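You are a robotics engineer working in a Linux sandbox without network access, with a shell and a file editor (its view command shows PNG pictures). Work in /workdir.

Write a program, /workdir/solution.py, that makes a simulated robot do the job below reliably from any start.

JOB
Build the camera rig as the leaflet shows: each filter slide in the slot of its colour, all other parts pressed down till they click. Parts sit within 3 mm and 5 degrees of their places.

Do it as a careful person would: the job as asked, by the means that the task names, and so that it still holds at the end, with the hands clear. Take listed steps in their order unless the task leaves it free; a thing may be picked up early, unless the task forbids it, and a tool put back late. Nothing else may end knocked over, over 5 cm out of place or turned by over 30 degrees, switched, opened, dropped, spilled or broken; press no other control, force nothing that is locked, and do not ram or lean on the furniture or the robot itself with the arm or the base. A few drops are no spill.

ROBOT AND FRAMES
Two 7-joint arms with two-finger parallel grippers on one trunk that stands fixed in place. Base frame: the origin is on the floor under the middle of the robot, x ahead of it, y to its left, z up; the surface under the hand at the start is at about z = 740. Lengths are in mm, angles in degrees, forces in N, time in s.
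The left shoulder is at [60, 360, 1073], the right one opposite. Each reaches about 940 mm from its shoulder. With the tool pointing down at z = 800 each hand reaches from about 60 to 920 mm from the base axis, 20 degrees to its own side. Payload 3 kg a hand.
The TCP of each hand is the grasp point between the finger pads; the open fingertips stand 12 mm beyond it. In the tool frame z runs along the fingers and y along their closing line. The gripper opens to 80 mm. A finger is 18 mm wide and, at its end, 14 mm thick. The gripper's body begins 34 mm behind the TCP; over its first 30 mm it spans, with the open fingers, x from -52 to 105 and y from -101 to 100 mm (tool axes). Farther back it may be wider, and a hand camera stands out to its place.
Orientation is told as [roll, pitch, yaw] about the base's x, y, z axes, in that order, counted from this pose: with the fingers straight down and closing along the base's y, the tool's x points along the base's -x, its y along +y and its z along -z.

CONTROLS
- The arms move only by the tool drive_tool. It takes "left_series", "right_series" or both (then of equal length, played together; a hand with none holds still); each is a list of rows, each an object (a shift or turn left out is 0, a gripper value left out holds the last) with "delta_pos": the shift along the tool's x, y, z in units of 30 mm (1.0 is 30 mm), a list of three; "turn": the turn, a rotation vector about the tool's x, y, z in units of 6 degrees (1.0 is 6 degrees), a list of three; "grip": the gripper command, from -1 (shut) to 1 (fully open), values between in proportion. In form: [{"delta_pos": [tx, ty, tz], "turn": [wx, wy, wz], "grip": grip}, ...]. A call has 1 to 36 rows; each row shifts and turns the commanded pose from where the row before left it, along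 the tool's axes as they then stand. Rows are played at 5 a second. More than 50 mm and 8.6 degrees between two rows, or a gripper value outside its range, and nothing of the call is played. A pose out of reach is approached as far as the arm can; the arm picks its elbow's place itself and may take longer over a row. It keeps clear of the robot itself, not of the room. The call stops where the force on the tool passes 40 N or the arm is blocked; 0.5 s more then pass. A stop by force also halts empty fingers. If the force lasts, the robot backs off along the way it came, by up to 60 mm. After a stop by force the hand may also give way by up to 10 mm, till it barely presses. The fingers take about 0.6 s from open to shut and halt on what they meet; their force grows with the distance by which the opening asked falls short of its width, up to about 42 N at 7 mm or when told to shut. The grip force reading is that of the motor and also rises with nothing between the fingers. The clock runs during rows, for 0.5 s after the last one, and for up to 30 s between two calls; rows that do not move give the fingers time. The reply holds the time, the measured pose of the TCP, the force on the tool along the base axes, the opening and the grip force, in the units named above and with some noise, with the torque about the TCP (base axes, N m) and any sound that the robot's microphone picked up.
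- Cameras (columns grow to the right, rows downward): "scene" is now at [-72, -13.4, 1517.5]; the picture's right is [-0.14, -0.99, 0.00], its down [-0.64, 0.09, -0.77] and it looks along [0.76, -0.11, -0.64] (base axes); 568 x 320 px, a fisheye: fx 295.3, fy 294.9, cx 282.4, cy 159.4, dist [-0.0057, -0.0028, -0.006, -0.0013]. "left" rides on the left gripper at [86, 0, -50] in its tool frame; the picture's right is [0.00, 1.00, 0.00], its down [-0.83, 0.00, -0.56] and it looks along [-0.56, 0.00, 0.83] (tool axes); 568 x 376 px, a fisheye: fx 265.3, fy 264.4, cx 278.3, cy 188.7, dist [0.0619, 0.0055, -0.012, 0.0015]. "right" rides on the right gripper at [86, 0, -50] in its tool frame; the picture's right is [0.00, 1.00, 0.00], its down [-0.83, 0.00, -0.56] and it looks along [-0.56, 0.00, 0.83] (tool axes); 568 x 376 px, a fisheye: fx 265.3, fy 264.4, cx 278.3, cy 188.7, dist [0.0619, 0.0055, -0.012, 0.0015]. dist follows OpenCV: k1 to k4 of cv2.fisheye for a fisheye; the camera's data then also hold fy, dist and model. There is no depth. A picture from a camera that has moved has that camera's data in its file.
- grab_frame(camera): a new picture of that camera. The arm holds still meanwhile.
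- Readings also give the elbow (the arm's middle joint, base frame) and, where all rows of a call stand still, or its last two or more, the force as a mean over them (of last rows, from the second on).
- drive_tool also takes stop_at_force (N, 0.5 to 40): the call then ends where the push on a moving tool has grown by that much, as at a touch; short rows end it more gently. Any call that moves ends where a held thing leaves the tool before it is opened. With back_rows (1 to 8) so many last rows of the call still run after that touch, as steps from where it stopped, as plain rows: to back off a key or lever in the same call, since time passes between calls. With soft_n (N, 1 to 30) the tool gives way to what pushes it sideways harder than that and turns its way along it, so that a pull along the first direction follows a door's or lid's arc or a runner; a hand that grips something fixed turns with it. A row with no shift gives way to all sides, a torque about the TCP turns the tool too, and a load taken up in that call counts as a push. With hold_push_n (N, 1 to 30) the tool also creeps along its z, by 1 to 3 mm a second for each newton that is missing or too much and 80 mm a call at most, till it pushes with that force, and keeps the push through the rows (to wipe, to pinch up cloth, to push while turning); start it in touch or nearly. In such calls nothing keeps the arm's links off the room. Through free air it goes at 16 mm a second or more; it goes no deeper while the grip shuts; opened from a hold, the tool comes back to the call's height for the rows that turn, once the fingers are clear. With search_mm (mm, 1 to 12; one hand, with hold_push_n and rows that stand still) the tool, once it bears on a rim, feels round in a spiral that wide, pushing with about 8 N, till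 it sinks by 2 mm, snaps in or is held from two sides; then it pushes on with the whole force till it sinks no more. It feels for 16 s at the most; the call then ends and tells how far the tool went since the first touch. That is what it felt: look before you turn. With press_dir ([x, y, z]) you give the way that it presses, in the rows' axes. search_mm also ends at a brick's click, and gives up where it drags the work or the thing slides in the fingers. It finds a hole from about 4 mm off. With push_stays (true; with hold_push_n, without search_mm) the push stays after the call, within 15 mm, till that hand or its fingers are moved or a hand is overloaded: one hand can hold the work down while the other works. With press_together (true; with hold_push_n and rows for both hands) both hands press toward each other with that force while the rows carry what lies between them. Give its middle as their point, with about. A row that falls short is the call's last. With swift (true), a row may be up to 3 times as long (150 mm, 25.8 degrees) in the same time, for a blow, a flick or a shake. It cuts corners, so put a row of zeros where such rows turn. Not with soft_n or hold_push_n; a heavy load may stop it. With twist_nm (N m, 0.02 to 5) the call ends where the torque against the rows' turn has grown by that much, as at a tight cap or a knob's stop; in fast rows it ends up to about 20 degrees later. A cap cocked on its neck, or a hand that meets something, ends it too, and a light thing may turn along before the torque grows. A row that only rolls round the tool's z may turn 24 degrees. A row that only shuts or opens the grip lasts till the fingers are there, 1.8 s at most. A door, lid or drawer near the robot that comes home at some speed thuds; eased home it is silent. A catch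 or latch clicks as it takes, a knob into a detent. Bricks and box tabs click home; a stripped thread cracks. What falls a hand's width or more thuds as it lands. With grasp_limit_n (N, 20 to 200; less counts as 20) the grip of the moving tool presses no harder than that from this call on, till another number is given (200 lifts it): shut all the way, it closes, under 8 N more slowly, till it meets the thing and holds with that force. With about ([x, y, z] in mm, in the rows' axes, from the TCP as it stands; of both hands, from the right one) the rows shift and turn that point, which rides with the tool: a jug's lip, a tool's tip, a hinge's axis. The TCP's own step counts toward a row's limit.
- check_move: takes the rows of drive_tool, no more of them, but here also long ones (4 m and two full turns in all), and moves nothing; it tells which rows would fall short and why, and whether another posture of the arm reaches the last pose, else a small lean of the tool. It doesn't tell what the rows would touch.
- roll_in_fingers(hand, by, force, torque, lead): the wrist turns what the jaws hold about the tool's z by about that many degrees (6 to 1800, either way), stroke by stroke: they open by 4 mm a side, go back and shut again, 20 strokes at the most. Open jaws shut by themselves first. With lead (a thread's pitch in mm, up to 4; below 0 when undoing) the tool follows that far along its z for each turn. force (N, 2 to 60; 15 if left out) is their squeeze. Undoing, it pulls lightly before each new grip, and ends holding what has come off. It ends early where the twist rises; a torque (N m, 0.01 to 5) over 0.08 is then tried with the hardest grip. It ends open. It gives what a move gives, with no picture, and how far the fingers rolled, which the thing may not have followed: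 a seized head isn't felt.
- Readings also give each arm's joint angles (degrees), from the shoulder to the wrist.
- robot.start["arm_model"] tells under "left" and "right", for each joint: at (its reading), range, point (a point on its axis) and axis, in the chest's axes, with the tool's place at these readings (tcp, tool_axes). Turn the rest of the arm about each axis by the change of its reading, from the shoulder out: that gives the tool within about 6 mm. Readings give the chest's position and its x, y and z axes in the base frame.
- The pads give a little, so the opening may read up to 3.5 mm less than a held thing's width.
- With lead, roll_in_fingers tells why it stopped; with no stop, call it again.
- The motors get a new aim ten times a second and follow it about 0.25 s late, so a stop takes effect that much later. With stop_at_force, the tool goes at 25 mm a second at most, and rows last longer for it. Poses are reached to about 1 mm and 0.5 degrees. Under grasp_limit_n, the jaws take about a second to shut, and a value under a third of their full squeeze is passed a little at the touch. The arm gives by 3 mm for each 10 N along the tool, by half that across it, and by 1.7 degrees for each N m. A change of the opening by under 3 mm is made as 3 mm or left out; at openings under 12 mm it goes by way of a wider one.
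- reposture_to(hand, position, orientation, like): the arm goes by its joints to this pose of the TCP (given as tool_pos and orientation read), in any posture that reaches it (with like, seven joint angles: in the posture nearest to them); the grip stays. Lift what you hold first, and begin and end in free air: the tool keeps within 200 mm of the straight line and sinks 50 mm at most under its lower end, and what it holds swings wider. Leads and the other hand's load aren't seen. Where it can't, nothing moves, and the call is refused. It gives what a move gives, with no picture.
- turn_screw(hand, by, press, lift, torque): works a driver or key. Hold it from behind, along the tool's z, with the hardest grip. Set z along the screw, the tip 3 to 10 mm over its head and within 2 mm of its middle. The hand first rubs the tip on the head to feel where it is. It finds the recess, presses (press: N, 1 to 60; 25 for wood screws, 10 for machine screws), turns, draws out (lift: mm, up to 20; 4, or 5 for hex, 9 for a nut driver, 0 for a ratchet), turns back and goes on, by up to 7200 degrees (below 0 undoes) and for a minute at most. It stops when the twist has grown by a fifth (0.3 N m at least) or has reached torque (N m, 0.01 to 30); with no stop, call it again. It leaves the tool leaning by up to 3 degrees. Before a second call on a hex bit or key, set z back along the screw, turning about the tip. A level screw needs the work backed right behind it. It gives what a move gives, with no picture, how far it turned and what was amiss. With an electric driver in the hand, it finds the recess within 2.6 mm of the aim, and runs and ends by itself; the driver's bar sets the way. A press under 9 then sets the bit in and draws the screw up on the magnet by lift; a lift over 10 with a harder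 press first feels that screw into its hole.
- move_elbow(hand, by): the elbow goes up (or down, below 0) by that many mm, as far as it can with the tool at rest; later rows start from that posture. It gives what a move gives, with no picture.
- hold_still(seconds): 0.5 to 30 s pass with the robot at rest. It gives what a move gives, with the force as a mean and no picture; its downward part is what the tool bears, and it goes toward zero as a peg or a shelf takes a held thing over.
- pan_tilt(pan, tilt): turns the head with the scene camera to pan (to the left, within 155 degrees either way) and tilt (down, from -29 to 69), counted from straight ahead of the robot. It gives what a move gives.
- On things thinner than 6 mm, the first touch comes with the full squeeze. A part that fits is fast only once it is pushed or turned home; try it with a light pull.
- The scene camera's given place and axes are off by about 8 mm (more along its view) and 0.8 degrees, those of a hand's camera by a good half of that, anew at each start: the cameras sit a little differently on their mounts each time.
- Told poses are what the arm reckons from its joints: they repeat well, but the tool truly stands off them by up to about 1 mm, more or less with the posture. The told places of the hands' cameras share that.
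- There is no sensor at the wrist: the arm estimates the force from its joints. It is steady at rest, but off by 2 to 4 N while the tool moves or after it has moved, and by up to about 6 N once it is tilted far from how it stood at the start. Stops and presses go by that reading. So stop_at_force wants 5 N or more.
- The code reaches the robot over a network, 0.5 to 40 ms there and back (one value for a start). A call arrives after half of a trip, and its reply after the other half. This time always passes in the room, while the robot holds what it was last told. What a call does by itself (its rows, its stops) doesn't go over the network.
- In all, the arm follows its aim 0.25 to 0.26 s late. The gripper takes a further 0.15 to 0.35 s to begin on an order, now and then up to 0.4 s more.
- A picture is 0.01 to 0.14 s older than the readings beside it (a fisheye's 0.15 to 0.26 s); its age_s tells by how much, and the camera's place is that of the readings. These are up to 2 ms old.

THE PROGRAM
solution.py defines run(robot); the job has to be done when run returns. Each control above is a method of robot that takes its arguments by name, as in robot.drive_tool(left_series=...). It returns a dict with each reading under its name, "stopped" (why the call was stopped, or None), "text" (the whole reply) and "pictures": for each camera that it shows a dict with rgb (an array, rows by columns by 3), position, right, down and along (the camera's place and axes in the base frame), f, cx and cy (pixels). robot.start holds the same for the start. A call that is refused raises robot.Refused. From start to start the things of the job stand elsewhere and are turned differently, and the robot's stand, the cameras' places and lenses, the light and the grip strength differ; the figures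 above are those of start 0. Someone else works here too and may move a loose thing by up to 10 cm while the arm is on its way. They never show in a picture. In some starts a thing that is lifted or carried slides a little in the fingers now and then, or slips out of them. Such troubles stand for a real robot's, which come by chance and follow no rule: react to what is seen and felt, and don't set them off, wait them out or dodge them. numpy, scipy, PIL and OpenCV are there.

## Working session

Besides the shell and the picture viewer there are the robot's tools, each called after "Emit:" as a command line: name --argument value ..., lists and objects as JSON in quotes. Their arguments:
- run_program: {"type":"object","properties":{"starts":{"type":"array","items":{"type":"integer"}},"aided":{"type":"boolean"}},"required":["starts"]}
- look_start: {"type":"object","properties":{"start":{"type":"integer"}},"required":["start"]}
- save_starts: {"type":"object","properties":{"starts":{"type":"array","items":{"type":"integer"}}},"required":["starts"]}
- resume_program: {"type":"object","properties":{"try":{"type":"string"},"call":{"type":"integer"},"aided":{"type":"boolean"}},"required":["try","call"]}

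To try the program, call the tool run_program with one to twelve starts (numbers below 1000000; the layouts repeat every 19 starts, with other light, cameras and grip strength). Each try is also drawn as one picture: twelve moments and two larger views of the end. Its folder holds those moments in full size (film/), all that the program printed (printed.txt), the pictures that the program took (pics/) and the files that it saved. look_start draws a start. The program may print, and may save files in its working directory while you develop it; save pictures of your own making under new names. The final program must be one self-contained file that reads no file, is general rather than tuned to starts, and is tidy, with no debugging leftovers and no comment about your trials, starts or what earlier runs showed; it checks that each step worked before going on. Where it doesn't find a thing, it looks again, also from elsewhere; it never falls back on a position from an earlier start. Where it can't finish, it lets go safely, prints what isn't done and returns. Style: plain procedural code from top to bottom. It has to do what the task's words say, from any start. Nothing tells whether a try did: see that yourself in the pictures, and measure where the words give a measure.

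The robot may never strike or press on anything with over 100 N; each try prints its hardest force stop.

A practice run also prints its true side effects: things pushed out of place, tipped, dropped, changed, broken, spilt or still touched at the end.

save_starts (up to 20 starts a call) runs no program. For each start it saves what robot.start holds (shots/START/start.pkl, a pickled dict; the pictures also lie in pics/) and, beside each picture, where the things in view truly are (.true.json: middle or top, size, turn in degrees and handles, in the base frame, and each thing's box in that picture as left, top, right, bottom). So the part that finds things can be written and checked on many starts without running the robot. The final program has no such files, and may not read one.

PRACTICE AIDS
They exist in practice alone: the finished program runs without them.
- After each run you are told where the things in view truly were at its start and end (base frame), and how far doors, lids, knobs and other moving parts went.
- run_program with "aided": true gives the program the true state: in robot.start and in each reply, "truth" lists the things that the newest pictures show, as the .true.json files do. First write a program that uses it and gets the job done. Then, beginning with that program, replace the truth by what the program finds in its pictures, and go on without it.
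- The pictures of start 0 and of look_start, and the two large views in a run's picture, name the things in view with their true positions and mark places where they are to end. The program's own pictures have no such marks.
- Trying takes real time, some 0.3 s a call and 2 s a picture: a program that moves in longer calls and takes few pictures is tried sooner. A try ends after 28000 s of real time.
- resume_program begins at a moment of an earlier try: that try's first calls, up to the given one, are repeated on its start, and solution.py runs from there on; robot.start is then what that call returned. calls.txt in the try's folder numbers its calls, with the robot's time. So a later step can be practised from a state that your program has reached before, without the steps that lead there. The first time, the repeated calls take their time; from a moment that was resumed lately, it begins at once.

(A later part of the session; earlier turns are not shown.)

View /tmp/show1.jpg

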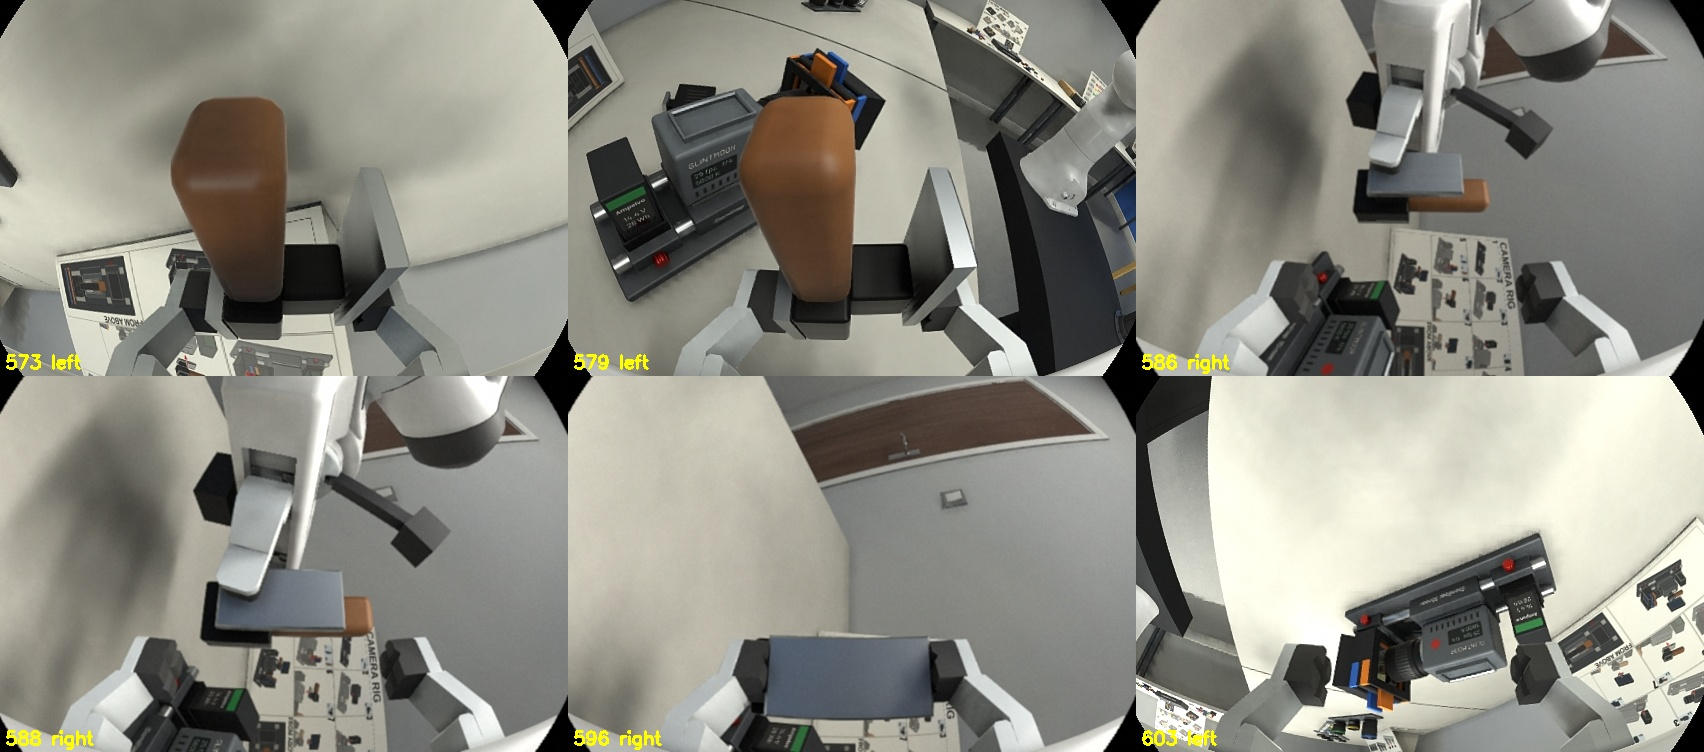

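View /tmp/show.jpg

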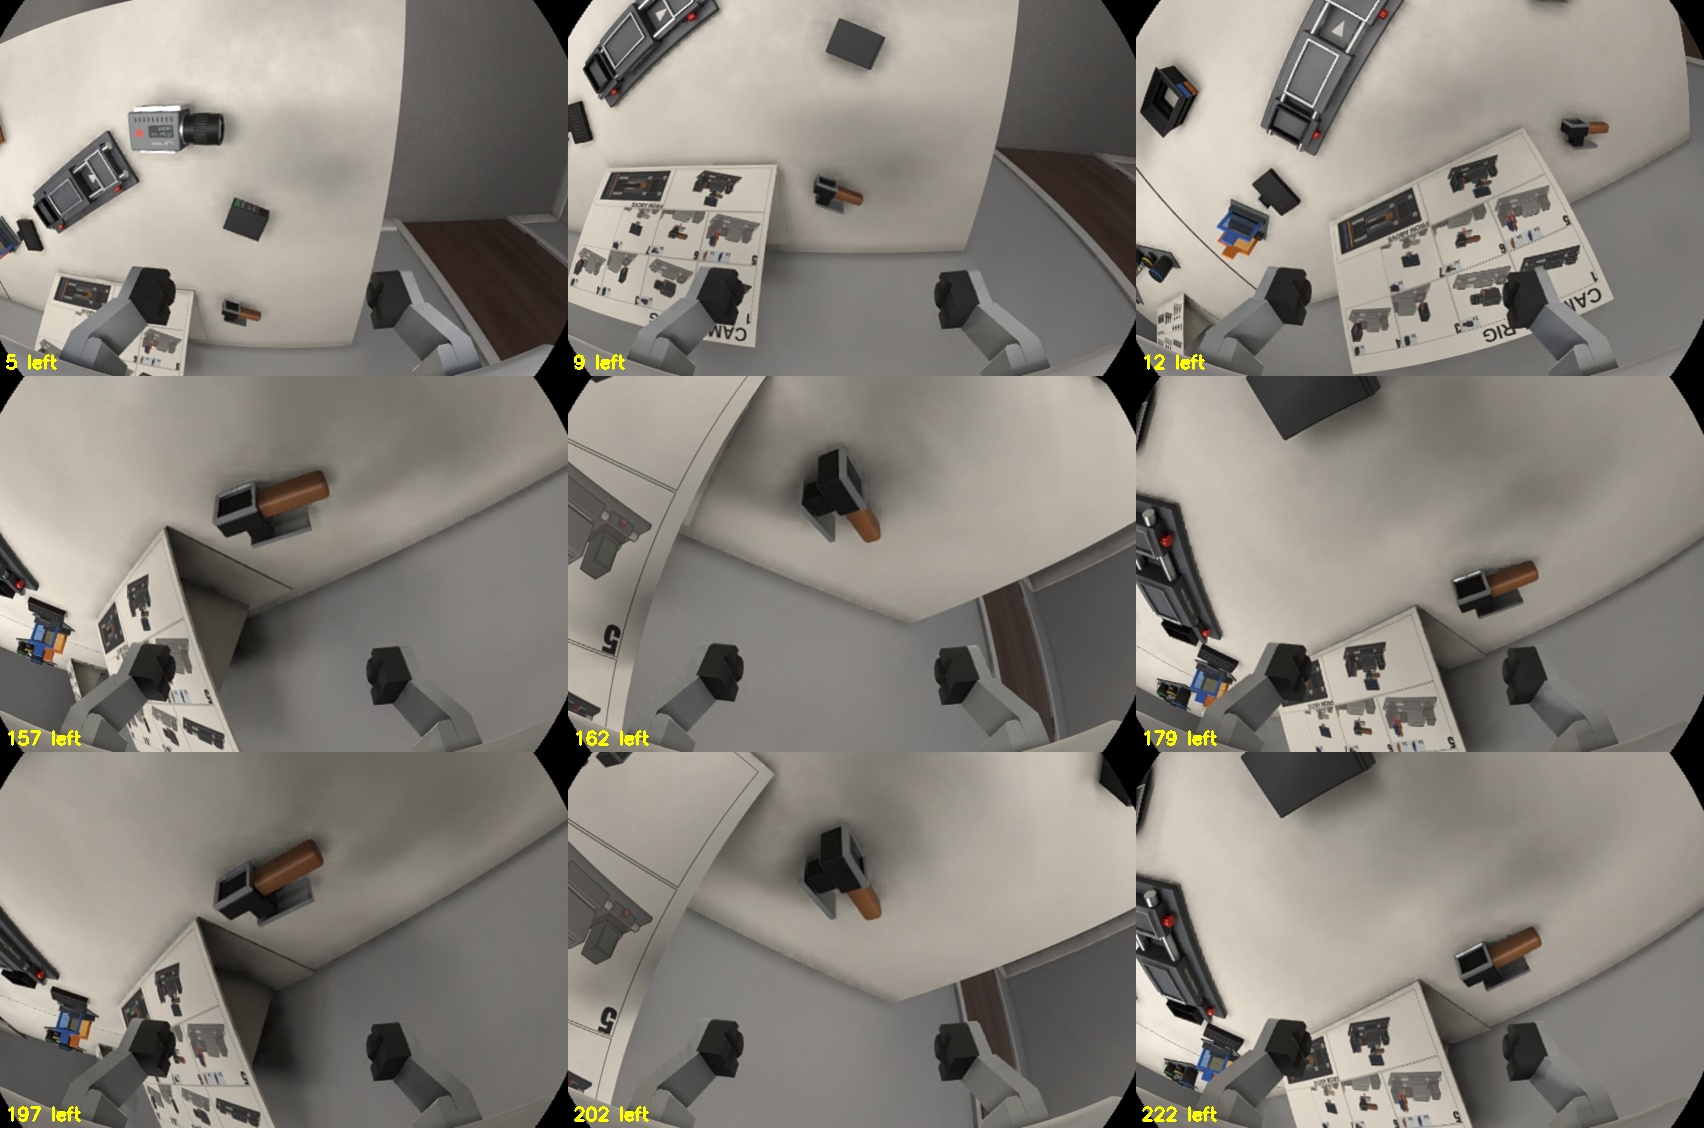

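```bash
cd /workdir && md5sum solution.py final_027.py && wc -l src/*.py && ls
```

```text
ff48ea182e497d1e421afc1b04a629d9  solution.py
ff48ea182e497d1e421afc1b04a629d9  final_027.py
   91 src/a_head.py
  140 src/b_solids.py
  197 src/c_things.py
  265 src/d_arms.py
  241 src/e_vision.py
  273 src/f_finding.py
  244 src/g_planning.py
  358 src/h_actions.py
   95 src/i_run.py
 1904 total
__pycache__
dev
final_026.py
final_027.py
pics
runs
shots
solution.py
src
src_v14
src_v17
src_v18
src_v22
src_v23
src_v24
src_v25
start0
```

```bash
cd /workdir && cat src/a_head.py src/i_run.py
```

```text
"""Builds the camera rig of the leaflet with two arms.

Every thing is a small solid model that is found in the hand cameras' pictures and fitted to
their edges. A part is picked up, passed to the other hand where it has to be turned, measured
in the fingers, set into its socket and pressed home. Lengths are in mm, angles in degrees.
"""
import functools
import itertools
from types import SimpleNamespace as Record

import cv2
import numpy as np
from numpy.lib.stride_tricks import sliding_window_view
from scipy.linalg import block_diag
from scipy.spatial import ConvexHull, cKDTree
from scipy.spatial.transform import Rotation

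X, Y, Z = np.eye(3)
HANDS = ("left", "right")
OTHER = {"left": "right", "right": "left"}
RANDOM = np.random.default_rng(0)
WORLD = Record()


class Setback(Exception):
    """A step did not work; the hands are clear and the step may be tried again."""


class NoWay(Setback):
    """An arm cannot get to a posture."""


def altered(record, **changes):
    return Record(**{**vars(record), **changes})


# ---------------------------------------------------------------- poses

def unit(v):
    v = np.asarray(v, float)
    return v / np.maximum(np.linalg.norm(v, axis=-1, keepdims=True), 1e-9)


def turn(vector):
    """Rotation matrix of a rotation vector."""
    return Rotation.from_rotvec(vector, degrees=True).as_matrix()


def turn_of(rotation):
    return Rotation.from_matrix(rotation).as_rotvec(degrees=True)


def pose(position=(0, 0, 0), rotation=np.eye(3)):
    position, rotation = np.asarray(position, float), np.asarray(rotation, float)
    out = np.zeros(np.broadcast_shapes(position.shape[:-1], rotation.shape[:-2]) + (4, 4))
    out[..., :3, :3], out[..., :3, 3], out[..., 3, 3] = rotation, position, 1
    return out


def inverse(frame):
    return np.linalg.inv(frame)


def carry(frame, points):
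    """Points given in a frame, told in that frame's parent."""
    moved = points @ np.swapaxes(frame[..., :3, :3], -1, -2)
    return moved + (frame[:3, 3] if frame.ndim == 2 else frame[..., None, :3, 3])


def raised(frame, height):
    return pose(Z * height) @ frame


def backed(tool, distance):
    """A tool's pose drawn back along its fingers."""
    return tool @ pose(-Z * distance)


def nudge(frame, step, pivot):
    """The frame shifted by step[:3] and turned by step[3:] about the pivot."""
    return pose(pivot + step[:3], turn(step[3:])) @ pose(-pivot) @ frame


def middle_of(thing):
    return carry(thing.frame, thing.model.middle)


def apart(a, b, point=np.zeros(3)):
    """Distance at a point and angle between two poses of one thing."""
    return (np.linalg.norm(carry(a, point) - carry(b, point)),
            np.linalg.norm(turn_of(a[:3, :3].T @ b[:3, :3])))


# ---------------------------------------------------------------- the job

def advance(part):
    """Takes the next step that brings a part nearer to its seat."""
    if WORLD.stand_moved:
        locate(WORLD.stand)
        WORLD.stand_moved = False
    hand = holder_of(part)
    if hand:
        part.grasp.uses += 1
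        held = Record(hand=hand, grasp=part.grasp, opening=part.grasp.openings[0], cost=0)
        plan = part.grasp.exact and part.grasp.uses <= 3 and route(part, [held])
        if not plan:
            disfavour(part, part.grasp.meant)
            put_down(part)
        elif plan.meeting:
            hand_over(part, plan)
        else:
            set_in(part, plan.next)
    else:
        locate(part)
        plan = part.misses < 2 and route(part, picks_in_turn(part))
        if plan:
            pick_up(part, plan.pick)
        else:
            fetch(part)


def bring_near(part):
    """Takes the next step that brings a part to where a hand gets at it when its turn comes."""
    if holder_of(part):
        put_down(part)
    else:
        locate(part)
        fetch(part)
    if not holder_of(part):
        locate(part)


def can_wait(part):
    """Whether a part may lie as it does: a hand gets at it when its turn comes, or none does now."""
    return not holder_of(part) and (part.frame is None or picks_in_turn(part) or not any(ways_to_fetch(part)))


def persist(step, part, done, tries):
    """Repeats a step till the part's state is as wanted; tells whether it came to that."""
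    for _ in range(tries):
        if done(part):
            return True
        try:
            step(part)
        except (Setback, WORLD.robot.Refused) as setback:
            print(f"{setback}; trying again")
    return done(part)


def free_hands():
    for part in filter(None, list(WORLD.held.values())):
        persist(put_down, part, lambda part: not holder_of(part), 3)


def prepare(robot):
    WORLD.robot, WORLD.state, WORLD.table, WORLD.clicks, WORLD.stand_moved = robot, robot.start, 740.0, 0, False
    WORLD.held, WORLD.mounts = dict.fromkeys(HANDS), {hand: np.zeros(6) for hand in HANDS}
    WORLD.tones = dict.fromkeys(HANDS, 1.0)
    WORLD.stand, WORLD.leaflet, WORLD.holder, WORLD.parts = make_things()
    WORLD.things = [WORLD.stand, WORLD.leaflet, WORLD.holder, *WORLD.parts]


def build():
    survey()
    for index, part in enumerate(WORLD.parts):
        for later in WORLD.parts[index + 1:]:
            persist(bring_near, later, can_wait, 5)
            free_hands()
        if not persist(advance, part, lambda part: part.built, 30):
            return


def run(robot):
    prepare(robot)
    try:
        build()
    except (Setback, robot.Refused) as setback:
        print(setback)
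    free_hands()
    for hand in HANDS:
        try:
            park(hand)
        except Setback as setback:
            print(setback)
    left = [part.name for part in WORLD.parts if not part.built]
    print("Not built in: " + ", ".join(left) if left else "The rig is built.")
```

```bash
cd /workdir && cat src/d_arms.py src/f_finding.py
```

```text
# ---------------------------------------------------------------- the arms

SHOULDERS = {"left": np.array([60, 360, 1073.0]), "right": np.array([60, -360, 1073.0])}
SIGNS = {"left": np.array([-1, 1, -1, 1, -1, 1, -1.0]), "right": np.ones(7)}
LOWEST = np.array([-164, -99, -164, 22, -164, -33, -209.0])
HIGHEST = np.array([164, 99, 164, 174, 164, 179, 119.0])
UPPER_ARM, FOREARM, WRIST = np.array([82.5, 0, 316]), np.array([-82.5, 0, 384]), np.array([-88, 0, 207.0])
DOWNWARD = np.diag([-1.0, 1, -1])
LENS = np.array([86.0, 0, -50])

# Balls (x, y, z, radius) that cover the upper arm, the elbow, the forearm, the wrist and the hand.
BALLS = [np.array(balls, float) for balls in (
    [(0, 0, 130, 75), (20, 0, 230, 70)],
    [(0, -50, 0, 62), (0, 50, 0, 62), (-82, 0, 90, 65)],
    [(0, 0, -210, 62), (0, -45, -150, 58), (0, 45, -150, 58), (0, -70, -75, 48), (0, 70, -75, 48),
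     (0, -75, 0, 55), (0, 0, 0, 58), (0, 75, 0, 55)],
    [(-88, 0, -30, 55), (-88, 0, 30, 52)],
    [(0, -65, -140, 42), (0, 65, -130, 42), (0, 0, -135, 50), (0, -72, -72, 48), (0, -24, -72, 44),
     (0, 24, -72, 44), (0, 72, -72, 48), (94, 0, -68, 30), (-40, 0, -65, 28), (55, 0, -88, 18),
     (0, -46, -12, 26), (0, 46, -12, 26), (0, -16, -10, 24), (0, 16, -10, 24)])]
RADII = np.vstack(BALLS)[:, 3]
ARM_BALLS = len(RADII) - len(BALLS[-1])


def about(axis, angles):
    """Rotation matrices about a unit axis by an array of angles in radians."""
    cross = np.cross(np.eye(3), axis)
    angles = np.asarray(angles)[..., None, None]
    return np.eye(3) + np.sin(angles) * cross + (1 - np.cos(angles)) * (cross @ cross)


def links(hand, joints):
    """Poses of the upper arm, the elbow, the forearm, the wrist and the tool."""
    a = np.moveaxis(np.radians(joints * SIGNS[hand]), -1, 0)
    upper = pose(SHOULDERS[hand], about(Z, a[0]) @ about(Y, a[1]) @ about(Z, a[2]))
    elbow = upper @ pose(UPPER_ARM, about(Y, a[3]))
    forearm = elbow @ pose(FOREARM, about(Z, a[4]))
    wrist = forearm @ pose(rotation=about(Y, a[5]))
    return upper, elbow, forearm, wrist, wrist @ pose(WRIST, about(Z, a[6]))


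def balls_of(hand, joints):
    return np.concatenate([carry(frame, balls[:, :3]) for frame, balls in zip(links(hand, joints), BALLS)], -2)


def arm_of(hand, joints=None):
    """Centre and radius of each ball of an arm, as it stands or in all the given postures."""
    centres = balls_of(hand, joints_of(hand) if joints is None else joints)
    return np.c_[centres.reshape(-1, 3), np.resize(RADII, centres.size // 3)]


def postures(hand, tool):
    """Joint angles that put the tool at a pose: all branches, for a sweep of the last joint."""
    last = np.radians(np.arange(LOWEST[6] + 8, HIGHEST[6] - 7, 3.0)) * SIGNS[hand][6]
    wrist = tool[:3, :3] @ about(Z, -last)
    reach = tool[:3, 3] - wrist @ WRIST - SHOULDERS[hand]
    cosine = (((reach ** 2).sum(1) - UPPER_ARM @ UPPER_ARM - FOREARM @ FOREARM)
              / (2 * np.linalg.norm(UPPER_ARM) * np.linalg.norm(FOREARM)))
    found = []
    with np.errstate(invalid="ignore"):
        bend = np.arccos(cosine) + np.arctan2(*UPPER_ARM[::2]) - np.arctan2(*FOREARM[::2])
        inner, outer = about(Y, -bend) @ UPPER_ARM + FOREARM, np.einsum("nij,ni->nj", wrist, reach)
        for side in (1, -1):
            nod = side * np.arccos(inner[:, 2] / np.hypot(*outer.T[::2])) - np.arctan2(*outer.T[::2])
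            nod = (nod + 2) % (2 * np.pi) - 2
            turned = np.einsum("nij,nj->ni", about(Y, nod), outer)
            twist = np.angle((inner[:, 0] + 1j * inner[:, 1]) * (turned[:, 0] - 1j * turned[:, 1]))
            upper = wrist @ about(Y, -nod) @ about(Z, -twist) @ about(Y, -bend)
            for lean in (1, -1):
                found.append(np.c_[np.arctan2(lean * upper[:, 1, 2], lean * upper[:, 0, 2]),
                                   lean * np.arccos(upper[:, 2, 2]),
                                   np.arctan2(lean * upper[:, 2, 1], -lean * upper[:, 2, 0]), bend, twist, nod, last])
    joints = np.degrees(np.vstack(found)) * SIGNS[hand]
    return joints[((joints > LOWEST + 7) & (joints < HIGHEST - 7)).all(1)]


def strain(hand, joints):
    """How awkward postures are: near a joint's end, or with the elbow low, far back or inward."""
    ends = np.maximum(1 - np.minimum(joints - LOWEST, HIGHEST - joints) / 35, 0)
    elbow = links(hand, joints)[1][..., :3, 3] - SHOULDERS[hand]
    inward = -elbow[..., 1] * np.sign(SHOULDERS[hand][1])
    return (3 * (ends ** 2).sum(-1) + ((330 - elbow[..., 2]) / 250) ** 2 + (joints[..., 0] / 120) ** 2
            + (np.maximum(inward - 130, 0) / 100) ** 2 + (np.minimum(elbow[..., 0], 0) / 100) ** 2)


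def tool_of(hand):
    rotation = Rotation.from_euler("xyz", WORLD.state[hand + "_orientation"], degrees=True)
    return pose(WORLD.state[hand + "_tool_pos"], rotation.as_matrix() @ DOWNWARD)


def joints_of(hand):
    return np.array(WORLD.state[hand + "_joint angles"], float)


def width_of(hand):
    return WORLD.state[hand + "_grip_width"]


def bearing_of(hand, point):
    """The direction in which a point lies from a shoulder."""
    return np.degrees(np.arctan2(*(point - SHOULDERS[hand])[1::-1]))


def lowered(model, frame):
    """A pose moved straight down till the model touches the table."""
    return raised(frame, WORLD.table - carry(frame, model.corners)[:, 2].min())


def others(*left_out):
    """Model and pose of each thing whose place is known."""
    return [(thing.model, thing.frame) for thing in WORLD.things
            if thing.frame is not None and all(thing is not one for one in left_out)]


def skin_of(scene):
    return cKDTree(np.vstack([[-1000 * Z]] + [carry(frame, model.skin) for model, frame in scene]))


def obstacles(*left_out):
    """Points on the skin of those things."""
    return skin_of(others(*left_out))


def obstacles_in_turn(part):
    """The obstacles as they stand when this part's turn has come."""
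    return skin_of(others(part, *part.earlier)
                   + [(one.model, WORLD.stand.frame @ one.seat) for one in part.earlier if not one.built])


def arm_room(centres, radii, things, other_arm=None):
    """Least distance of each set of balls from the things and from the other arm's balls."""
    room = things.query(centres, distance_upper_bound=200)[0]
    if other_arm is not None:
        room = np.minimum(room, (np.linalg.norm(centres[..., None, :] - other_arm[:, :3], axis=-1)
                                 - other_arm[:, 3]).min(-1))
    return (room - radii).min(-1)


def hand_room(tool, opening, things):
    """Least distance of the gripper from the things and the table."""
    gripper = gripper_of(round(opening))
    near = things.data[things.query_ball_point(carry(tool, -Z * 70), 190)]
    return min(gap(gripper, carry(inverse(tool), near)).min(initial=50),
               carry(tool, gripper.corners)[:, 2].min() - WORLD.table + 1.2)


def stance(hand, track, things, other_arm=None):
    """Cost and postures of the easiest way to follow a short track of tool poses, or None."""
    chain, cost = [], 0
    for tool in track:
        joints = postures(hand, tool)
        if not len(joints):
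            return None
        if chain:
            change = np.abs(chain[-1][:, None] - joints).max(2)
            joints, cost = joints[change.argmin(1)], cost + np.maximum(change.min(1) - 22, 0) / 6
        chain.append(joints)
    chain = np.stack(chain, 1)
    cost = cost + strain(hand, chain).max(1) + np.abs(chain[:, 0] - joints_of(hand)).max(1) / 250
    best = np.argsort(cost)[:12]
    centres = balls_of(hand, chain[best])[..., :ARM_BALLS, :]
    room = np.minimum(arm_room(centres, RADII[:ARM_BALLS], things, other_arm),
                      (centres[..., 2] - RADII[:ARM_BALLS]).min(-1) - WORLD.table).min(1)
    cost = np.where(room > 15, cost[best] + np.maximum(45 - room, 0) / 20, np.inf)
    return Record(cost=cost.min(), joints=chain[best[cost.argmin()]]) if cost.min() < 9 else None


def free_way(hand, goal, first_trial):
    """Postures through which an arm and its load come to the goal posture clear of everything."""
    start, part = joints_of(hand), WORLD.held[hand]
    things, other_arm = obstacles(part), arm_of(OTHER[hand])
    load = np.zeros((0, 3))
    if part:
        skin = part.model.skin
        load = carry(inverse(part.grasp.tool), skin[np.unique(np.round(skin / 25), axis=0, return_index=True)[1]])
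    radii = np.r_[RADII, np.full(len(load), 12)]

    def room(joints):
        """Room from things and from the table; and for a load, from where it would be lost if it fell."""
        loaded = carry(links(hand, joints)[-1], load)
        centres = np.concatenate([balls_of(hand, joints), loaded], -2)
        columns = [arm_room(centres, radii, things, other_arm), (centres[..., 2] - radii).min(-1) - WORLD.table - 70]
        if part:
            middle = loaded.mean(1)
            columns += [inland(middle) - 70, WORLD.table + 350 - middle[:, 2],
                        770 - np.linalg.norm(middle[:, :2] - SHOULDERS[hand][:2], axis=1)]
        return np.stack(columns, 1)

    at_start, at_goal = np.minimum(room(np.array([start, goal])) - 4, 35)
    share = np.linspace(0, 1, 49)[:, None]
    needed = np.minimum(np.minimum(at_start + 80 * share, at_goal + 80 * (1 - share)), 35)
    for trial in range(first_trial, 400):
        detour = RANDOM.normal(size=7) * np.array([15, 15, 15, 20, 20, 20, 8]) * min(trial / 40, 2)
        knots = [0, 1] if trial == 0 else [0, 0.5, 1] if trial % 2 else [0, 0.17, 0.83, 1]
        way = np.array([start + (goal - start) * knot + detour * (0 < knot < 1) for knot in knots])
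        way[1:-1] = np.clip(way[1:-1], LOWEST + 10, HIGHEST - 10)
        waived = np.array([0, 0, 0.3, 0.6, 0.6])[:needed.shape[1]] * max(trial - 80, 0)
        if (room(np.stack([np.interp(share[:, 0], knots, angles) for angles in way.T], 1)) >= needed - waived).all():
            return [joints for a, b in zip(way, way[1:])
                    for joints in np.linspace(a, b, int(np.abs(b - a).max() / 55) + 2)[1:]]
    raise NoWay(f"the {hand} arm finds no free way")


def call(method, **arguments):
    """One call to the robot; notes readings, clicks and where held parts are, and tells why it was stopped."""
    WORLD.state = getattr(WORLD.robot, method)(**arguments)
    WORLD.clicks += any(line.startswith("heard") and ("snap" in line or "click" in line)
                        for line in WORLD.state["text"].splitlines())
    for hand, part in WORLD.held.items():
        if part and (width_of(hand) < 0.5 or "left the tool" in (WORLD.state["stopped"] or "")):
            WORLD.held[hand], part.last = None, lowered(part.model, part.frame)
            part.frame, part.fallen = None, True
            raise Setback(f"the {part.name} has left the fingers")
        if part:
            part.frame = tool_of(hand) @ inverse(part.grasp.tool)
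    return WORLD.state["stopped"]


def travel(hand, goal):
    """Goes through free air to a posture; by a wider way if the robot refuses one."""
    for first_trial in (0, 20, 40, 60):
        if np.abs(goal - joints_of(hand)).max() < 4:
            return
        try:
            for joints in free_way(hand, goal, first_trial):
                tool = links(hand, joints)[-1]
                angles = Rotation.from_matrix(tool[:3, :3] @ DOWNWARD).as_euler("xyz", degrees=True)
                if call("reposture_to", hand=hand, position=tool[:3, 3].tolist(), orientation=angles.tolist(),
                        like=joints.tolist()):
                    raise Setback(f"the {hand} arm was stopped on its way")
            return
        except WORLD.robot.Refused:
            continue
    raise NoWay(f"the {hand} arm is refused its way")


def drive(hand, target, pace=25, pause=0, **options):
    """Goes straight to a pose, by pace a row, and waits there for some rows; tells why it was stopped."""
    start = tool_of(hand)
    shift, twist = target[:3, 3] - start[:3, 3], turn_of(start[:3, :3].T @ target[:3, :3])
    count = min(int(max(np.linalg.norm(shift) / pace, np.linalg.norm(twist) / 5)) + 1, 30)
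    rows = [{"delta_pos": (shift @ start[:3, :3] @ turn(twist * i / count) / count / 30).tolist(),
             "turn": (twist / count / 6).tolist()} for i in range(count)]
    return call("drive_tool", **{hand + "_series": rows + [{}] * pause}, **options)


def shift(hand, step):
    """Shifts the commanded pose a little and waits; gives the force on the tool."""
    row = {"delta_pos": (step @ tool_of(hand)[:3, :3] / 30).tolist()}
    call("drive_tool", **{hand + "_series": [row, {}, {}]})
    return np.array(WORLD.state[hand + "_contact_force"])


def set_grip(hand, opening):
    call("drive_tool", **{hand + "_series": [{"grip": float(opening / 40 - 1)}, {}, {}]})


def park(hand):
    """Takes an arm out of the way, high up on its own side."""
    tool = pose([430, SHOULDERS[hand][1] * 1.3, WORLD.table + 380], DOWNWARD)
    if apart(tool_of(hand), tool)[0] > 30:
        joints = postures(hand, tool)
        travel(hand, joints[(strain(hand, joints) + np.abs(joints - joints_of(hand)).max(1) / 250).argmin()])


# ---------------------------------------------------------------- finding things

DOUBTS = (0, 0.04, 0.08, 0.12, 0.16)  # by how much less a match may score, search after search


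def level_grid(middle, cell, count):
    """A level square of points, count cells to each side of the middle."""
    return middle + np.insert(np.indices((2 * count + 1,) * 2).transpose(1, 2, 0) - count, 2, 0, 2) * cell


def seen_at(view, points, cell, scene, telling=np.ones(4)):
    """A view's telling looks at a level grid of points, and which of them are fit to judge by.

    Unfit are those on the robot, those against the floor and those where the scene may look alike or stands in front.
    """
    eye, pixels = view.frame[:3, 3], project(view, points)
    sight = (points - eye).reshape(-1, 3)
    depth, colour = render(scene, eye, unit(sight))
    hidden = np.isfinite(depth) & ((depth < np.linalg.norm(sight, axis=1)) | (looks_of(colour) @ telling > 0.1)
                                   | (telling[0] > 0))
    beyond = eye + sight * (WORLD.table - eye[2]) / sight[0, 2]
    hidden |= (inland(beyond) < 0) & (beyond[:, 0] < 950)
    hidden = cv2.dilate(hidden.reshape(points.shape[:2]).astype(np.uint8), np.ones((3, 3)))
    known = (sample(view.valid, pixels) > 0.99) & (hidden == 0)
    blur = 0.35 * cell * view.focal[0] / np.linalg.norm(sight.mean(0))
    return sample(cv2.GaussianBlur(view.looks, (0, 0), blur), pixels) * known[..., None] * telling, known


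def likeness(thing, frames, views, cells=30, shifts=0):
    """How like the views (0 to 1) a thing looks at each pose and each level shift; and those shifts."""
    model, cell, half = thing.model, thing.model.size / cells, int(1.4 * cells)
    points = level_grid(np.mean([carry(frame, model.middle) for frame in frames], 0), cell, half + shifts)
    inner = points[shifts:len(points) - shifts, shifts:len(points) - shifts]
    match, total, margin = 0, 1e-6, np.ones((cells // 4 * 2 + 1,) * 2)
    for view in views:
        seen, known = seen_at(view, points, cell, others(thing), thing.telling)
        rays = unit(inner - view.frame[:3, 3]).reshape(-1, 3)
        depth, colour = map(np.array, zip(*[cast(model, frame, view.frame[:3, 3], rays) for frame in frames]))
        inside = np.isfinite(depth).astype(np.float32)
        wanted = looks_of(colour) * thing.telling * inside[..., None]
        around = np.array([cv2.dilate(one.reshape(inner.shape[:2]), margin).ravel() for one in inside])
        layers = np.dstack([seen, 0.9 * known + 0.1, (seen ** 2).sum(2)]).astype(np.float32)
        windows = sliding_window_view(layers, inner.shape[:2], (0, 1)).reshape(-1, 6, len(rays))
        match += 2 * wanted.transpose(0, 2, 1).reshape(len(frames), -1) @ windows[:, :4].reshape(len(windows), -1).T
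        total += (wanted ** 2).sum(2) @ windows[:, 4].T + around @ windows[:, 5].T
    return match / total, level_grid(0, cell, shifts).reshape(-1, 3)


def views_on(point, size, views, count):
    """The views that show the surroundings of a point best."""
    def worth(view):
        sight = point - view.frame[:3, 3]
        shown = sample(view.valid, project(view, level_grid(point, size / 3, 3))).mean()
        return shown ** 2 * -unit(sight)[2] / np.linalg.norm(sight)

    ranked = sorted(views, key=worth, reverse=True)
    return [view for view in ranked[:count] if worth(view) > 0.2 * worth(ranked[0])]


def table_map(views, telling=np.ones(4), height=8):
    """A grid of points over the table, the mean looks of each, and whether any view shows it."""
    points = level_grid(np.array([700, 0, WORLD.table + height]), 8.0, 95)
    marks, counts = 0, 0
    for view in views:
        seen, known = seen_at(view, points, 8.0, others(), telling)
        known &= unit(points - view.frame[:3, 3])[..., 2] < -0.5
        marks, counts = marks + np.linalg.norm(seen, axis=2) * known, counts + known
    return points, marks / np.maximum(counts, 1), counts > 0


def outline_table(views):
    """Notes the table's outline: the hull of the largest bright patch."""
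    WORLD.outline = np.array([[1, 0, -1010.0]])
    points, marks, shown = table_map(views)
    bright = np.uint8(shown & (marks < 0.03) & (inland(points) > 0))
    labels = cv2.connectedComponents(cv2.erode(bright, np.ones((3, 3))))[1]
    WORLD.outline = ConvexHull(points[labels == np.bincount(labels[labels > 0]).argmax()][:, :2]).equations


def inland(points):
    """How far points lie within the table's outline."""
    return -(points[..., :2] @ WORLD.outline[:, :2].T + WORLD.outline[:, 2]).max(-1)


def blots(thing, views):
    """Places on the table that have a thing's colours and belong to no known thing."""
    points, marks, _ = table_map(views, thing.telling, 40 if thing.slide else 8)
    marks *= inland(points) > 0
    peaks = cv2.GaussianBlur(marks, (0, 0), 2.2) - cv2.GaussianBlur(marks, (0, 0), 10)
    found = []
    while peaks.max() > (0.06 if thing.slide else 0.12) and len(found) < 24:
        found.append(points.reshape(-1, 3)[peaks.argmax()])
        peaks[np.linalg.norm(points - found[-1], axis=2) < 60] = 0
    return found


def guesses_at(thing, views, place, count, turns):
    """Likeness and pose for each way of resting near a place, by the views that show it best."""
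    shown = views_on(place, thing.model.size, views, count)
    frames = [pose([*place[:2], WORLD.table], turn(Z * yaw)) @ rest
              for rest in thing.rests for yaw in np.linspace(*thing.yaws, turns, endpoint=False)]
    if not shown:
        return [(0, frames[0])]
    scores, shifts = likeness(thing, frames, shown, 12, 12)
    return [(score.max(), pose(shifts[score.argmax()]) @ frame) for score, frame in zip(scores, frames)]


def propped(thing, frame):
    """Poses near a resting one in which a thing leans on another."""
    twists = [lean * turn(Z * bearing) @ X for lean in (12, 26) for bearing in range(0, 360, 60)]
    return [lowered(thing.model, nudge(frame, np.r_[0, 0, 0, twist], carry(frame, thing.model.middle)))
            for twist in twists]


def greenness(frame, views):
    """How green the views are where a battery at this pose has its band, which alone tells its top from its foot."""
    total = 0
    for view, side in itertools.product(views, (-1, 1)):
        band = carry(frame, np.array([(x, 26 * side, z) for x in range(-10, 11, 5) for z in (59, 61, 63)]))
        facing = max(unit(view.frame[:3, 3] - band[7]) @ frame[:3, 1] * side, 0)
        colour = sample(view.smooth * view.valid[..., None], project(view, band)[None]).mean((0, 1))
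        total += facing * colour @ [-1, 2, -1]
    return total


def find(thing, views, places, doubt=0):
    """Looks for a thing resting near any of these places and, if it is there, notes its pose."""
    if len(places) > 3:
        places = sorted(places, key=lambda place: -max(score for score, _ in guesses_at(thing, views, place, 2, 9)))
    guesses = sorted((guess for place in places[:3] for guess in guesses_at(thing, views, place, 3, 30)),
                     key=lambda guess: -guess[0])
    starts, results, cell = [], [], thing.model.size / 12
    for score, frame in guesses:
        if len(starts) == 8 or score < max(guesses[0][0] - 0.14, 0.35) - doubt:
            break
        if not any(same_pose(thing, frame, earlier, 3 * cell, 26) for earlier in starts):
            starts.append(frame)
    trials = [(frame, 1.5) for frame in starts + [thing.last] if frame is not None]
    if thing.fallen:
        trials += [(frame, 6) for start in starts[:2] for frame in propped(thing, start)]
    for frame, tilt in trials:
        shown = views_on(carry(frame, thing.model.middle), thing.model.size, views, 4)
        frame, support = fit(thing, frame, shown, leeway([0.6 * cell, 0.6 * cell, 3], [tilt, tilt, 5]))
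        like = likeness(thing, [frame], shown)[0].item() if shown else 0
        if like + support > thing.sure - doubt:
            results.append((3 * like + support - tilt / 50, frame))
    if not results:
        return False
    thing.frame = max(results, key=lambda result: result[0])[1]
    if thing.name == "battery":
        shown = views_on(middle_of(thing), thing.model.size, views, 4)
        ends = thing.frame, thing.frame @ pose(2 * thing.model.middle, turn(180 * X))
        thing.frame = max(ends, key=lambda frame: greenness(frame, shown))
    return True


def same_pose(thing, one, two, distance, angle):
    """Whether two poses of a thing are this near to each other, or its twin's is."""
    return any(np.all(np.array(apart(one, two @ pose(rotation=turn(Z * half)), thing.model.middle)) < (distance, angle))
               for half in ((0, 180) if thing.twin else (0,)))


def aimed(point, distance, bearing, dip):
    """The tool's pose whose camera looks at a point, clear of the fingers, along a bearing and down by dip."""
    tilt = turn(Z * bearing) @ turn(Y * (dip - 68))
    sight = turn(Z * bearing) @ turn(Y * dip) @ X
    return pose(point - distance * sight, tilt @ DOWNWARD) @ pose(-LENS)


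def look_from(hand, tools, other_arm=None):
    """A view from the first of these poses that an empty hand reaches easily, or None."""
    things, refusals = obstacles(), 0
    other_arm = arm_of(OTHER[hand]) if other_arm is None else other_arm
    for tool in tools:
        if WORLD.held[hand] or refusals == 6:
            break
        way = hand_room(tool, 80, things) > 30 and stance(hand, [tool], things, other_arm)
        if way and way.cost < 5 and arm_room(balls_of(hand, way.joints[0]), RADII, things, other_arm) > 25:
            try:
                travel(hand, way.joints[0])
            except NoWay:
                refusals += 1
                continue
            if width_of(hand) < 70:
                set_grip(hand, 80)
            drive(hand, tool, pause=2)
            return look(hand)
    return None


def look_around(hand, point, distance, bearings):
    """Views of a point from about these bearings, counted from the shoulder's."""
    views = [look_from(hand, [aimed(point, distance + farther, bearing_of(hand, point) + bearing * share, dip)
                              for farther in (0, 60, 140) for share in (1, 0.7, 0.4) for dip in (58, 70, 46)])
             for bearing in bearings]
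    return [view for view in views if view]


def sweep(height):
    """Views of the whole table from above, by each hand over its own half."""
    views = []
    for hand, side in zip(HANDS, (1, -1)):
        park(OTHER[hand])
        for x, y, bearing, dip in ((520, 400, 0, 80), (820, 330, 0, 72), (800, 40, -30, 70), (500, 100, -80, 76)):
            point = np.array([x, y * side, WORLD.table])
            views.append(look_from(hand, [aimed(point, height, bearing * side, dip - less) for less in (0, 8, 16)]))
    return [view for view in views if view]


def find_holder(views):
    """Fits the holder under the slides that stand in it."""
    holder = WORLD.holder
    frames = [part.frame @ pose([x, 0, -4.5]) for part in WORLD.parts for x in (-24, 24)
              if part.slide and part.frame is not None and abs(part.frame[2, 3] - WORLD.table - 4.5) < 8
              and part.frame[2, 2] > 0.95]
    fits = [fit(holder, frame, views_on(frame[:3, 3], 60, views, 4), leeway([2, 2, 1], [1, 1, 2])) for frame in frames]
    holder.frame = max(fits, key=lambda result: result[1], default=(holder.frame,))[0]


def find_missing(views, doubt=0):
    """Looks in these views for each thing whose place is not known: the stand, the slides, the large ones."""
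    if WORLD.stand.frame is None:
        find(WORLD.stand, views, blots(WORLD.stand, views), doubt)
    for part in sorted(WORLD.parts, key=lambda part: (not part.slide, -part.model.size)):
        if part.frame is None and not part.built:
            if not part.slide and WORLD.holder.frame is None:
                find_holder(views)
            find(part, views, blots(part, views), doubt)


def learn_tones(views):
    """Finds for each camera the power that gives the stand its known grey."""
    points = level_grid(middle_of(WORLD.stand), 6.0, 25)
    for hand in HANDS:
        powers = [1.0]
        for view in (view for view in views if view.hand == hand):
            eye = view.frame[:3, 3]
            seen = sample(view.plain.mean(2) * view.valid, project(view, points)).ravel()
            wanted = render([(WORLD.stand.model, WORLD.stand.frame)], eye, unit(points - eye).reshape(-1, 3))[1].mean(1)
            kept = (seen > 0.1) & (seen < 0.85) & (np.abs(wanted - np.mean(GREY)) < 0.02)
            powers += list(np.log(wanted[kept]) / np.log(seen[kept]))
        WORLD.tones[hand] = float(np.clip(np.median(powers), 0.85, 1.7))
    for view in views:
        retone(view)


def survey():
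    """Finds the table, the stand and the leaflet, learns how the cameras sit, then finds the parts."""
    stand, leaflet, views = WORLD.stand, WORLD.leaflet, []
    for height, doubt in zip((450, 400, 520, 430), DOUBTS):
        views += sweep(height)
        outline_table(views)
        if all([thing.frame is not None or find(thing, views, blots(thing, views), doubt)
                for thing in (stand, leaflet)]):
            break
    if stand.frame is None:
        raise Setback("the stand is not to be seen")
    prints, leaflet.model = leaflet.model, model_of(easel_solids(), 8)
    for hand in HANDS[::-1]:
        park(OTHER[hand])
        views += look_around(hand, middle_of(stand), 300, (-80, 0, 80))
    calibrate([stand], views, [leeway([5] * 3, [0.6] * 3)] * 2 + [leeway([20] * 3, [3] * 3)],
              [(18, 2), (14, 2), (6, 2), (5, 1.5), (4, 1), (4, 1)])
    WORLD.table = stand.frame[2, 3]
    learn_tones(views)
    if leaflet.frame is not None:
        leaflet.frame = fit(altered(leaflet, model=prints), leaflet.frame, views, leeway([5, 5, 2], [0.5, 0.5, 1]))[0]
    find_missing(views)
    for doubt in DOUBTS[1:]:
        if any(part.frame is None for part in WORLD.parts):
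            find_missing(sweep(RANDOM.uniform(380, 450)), doubt)
```

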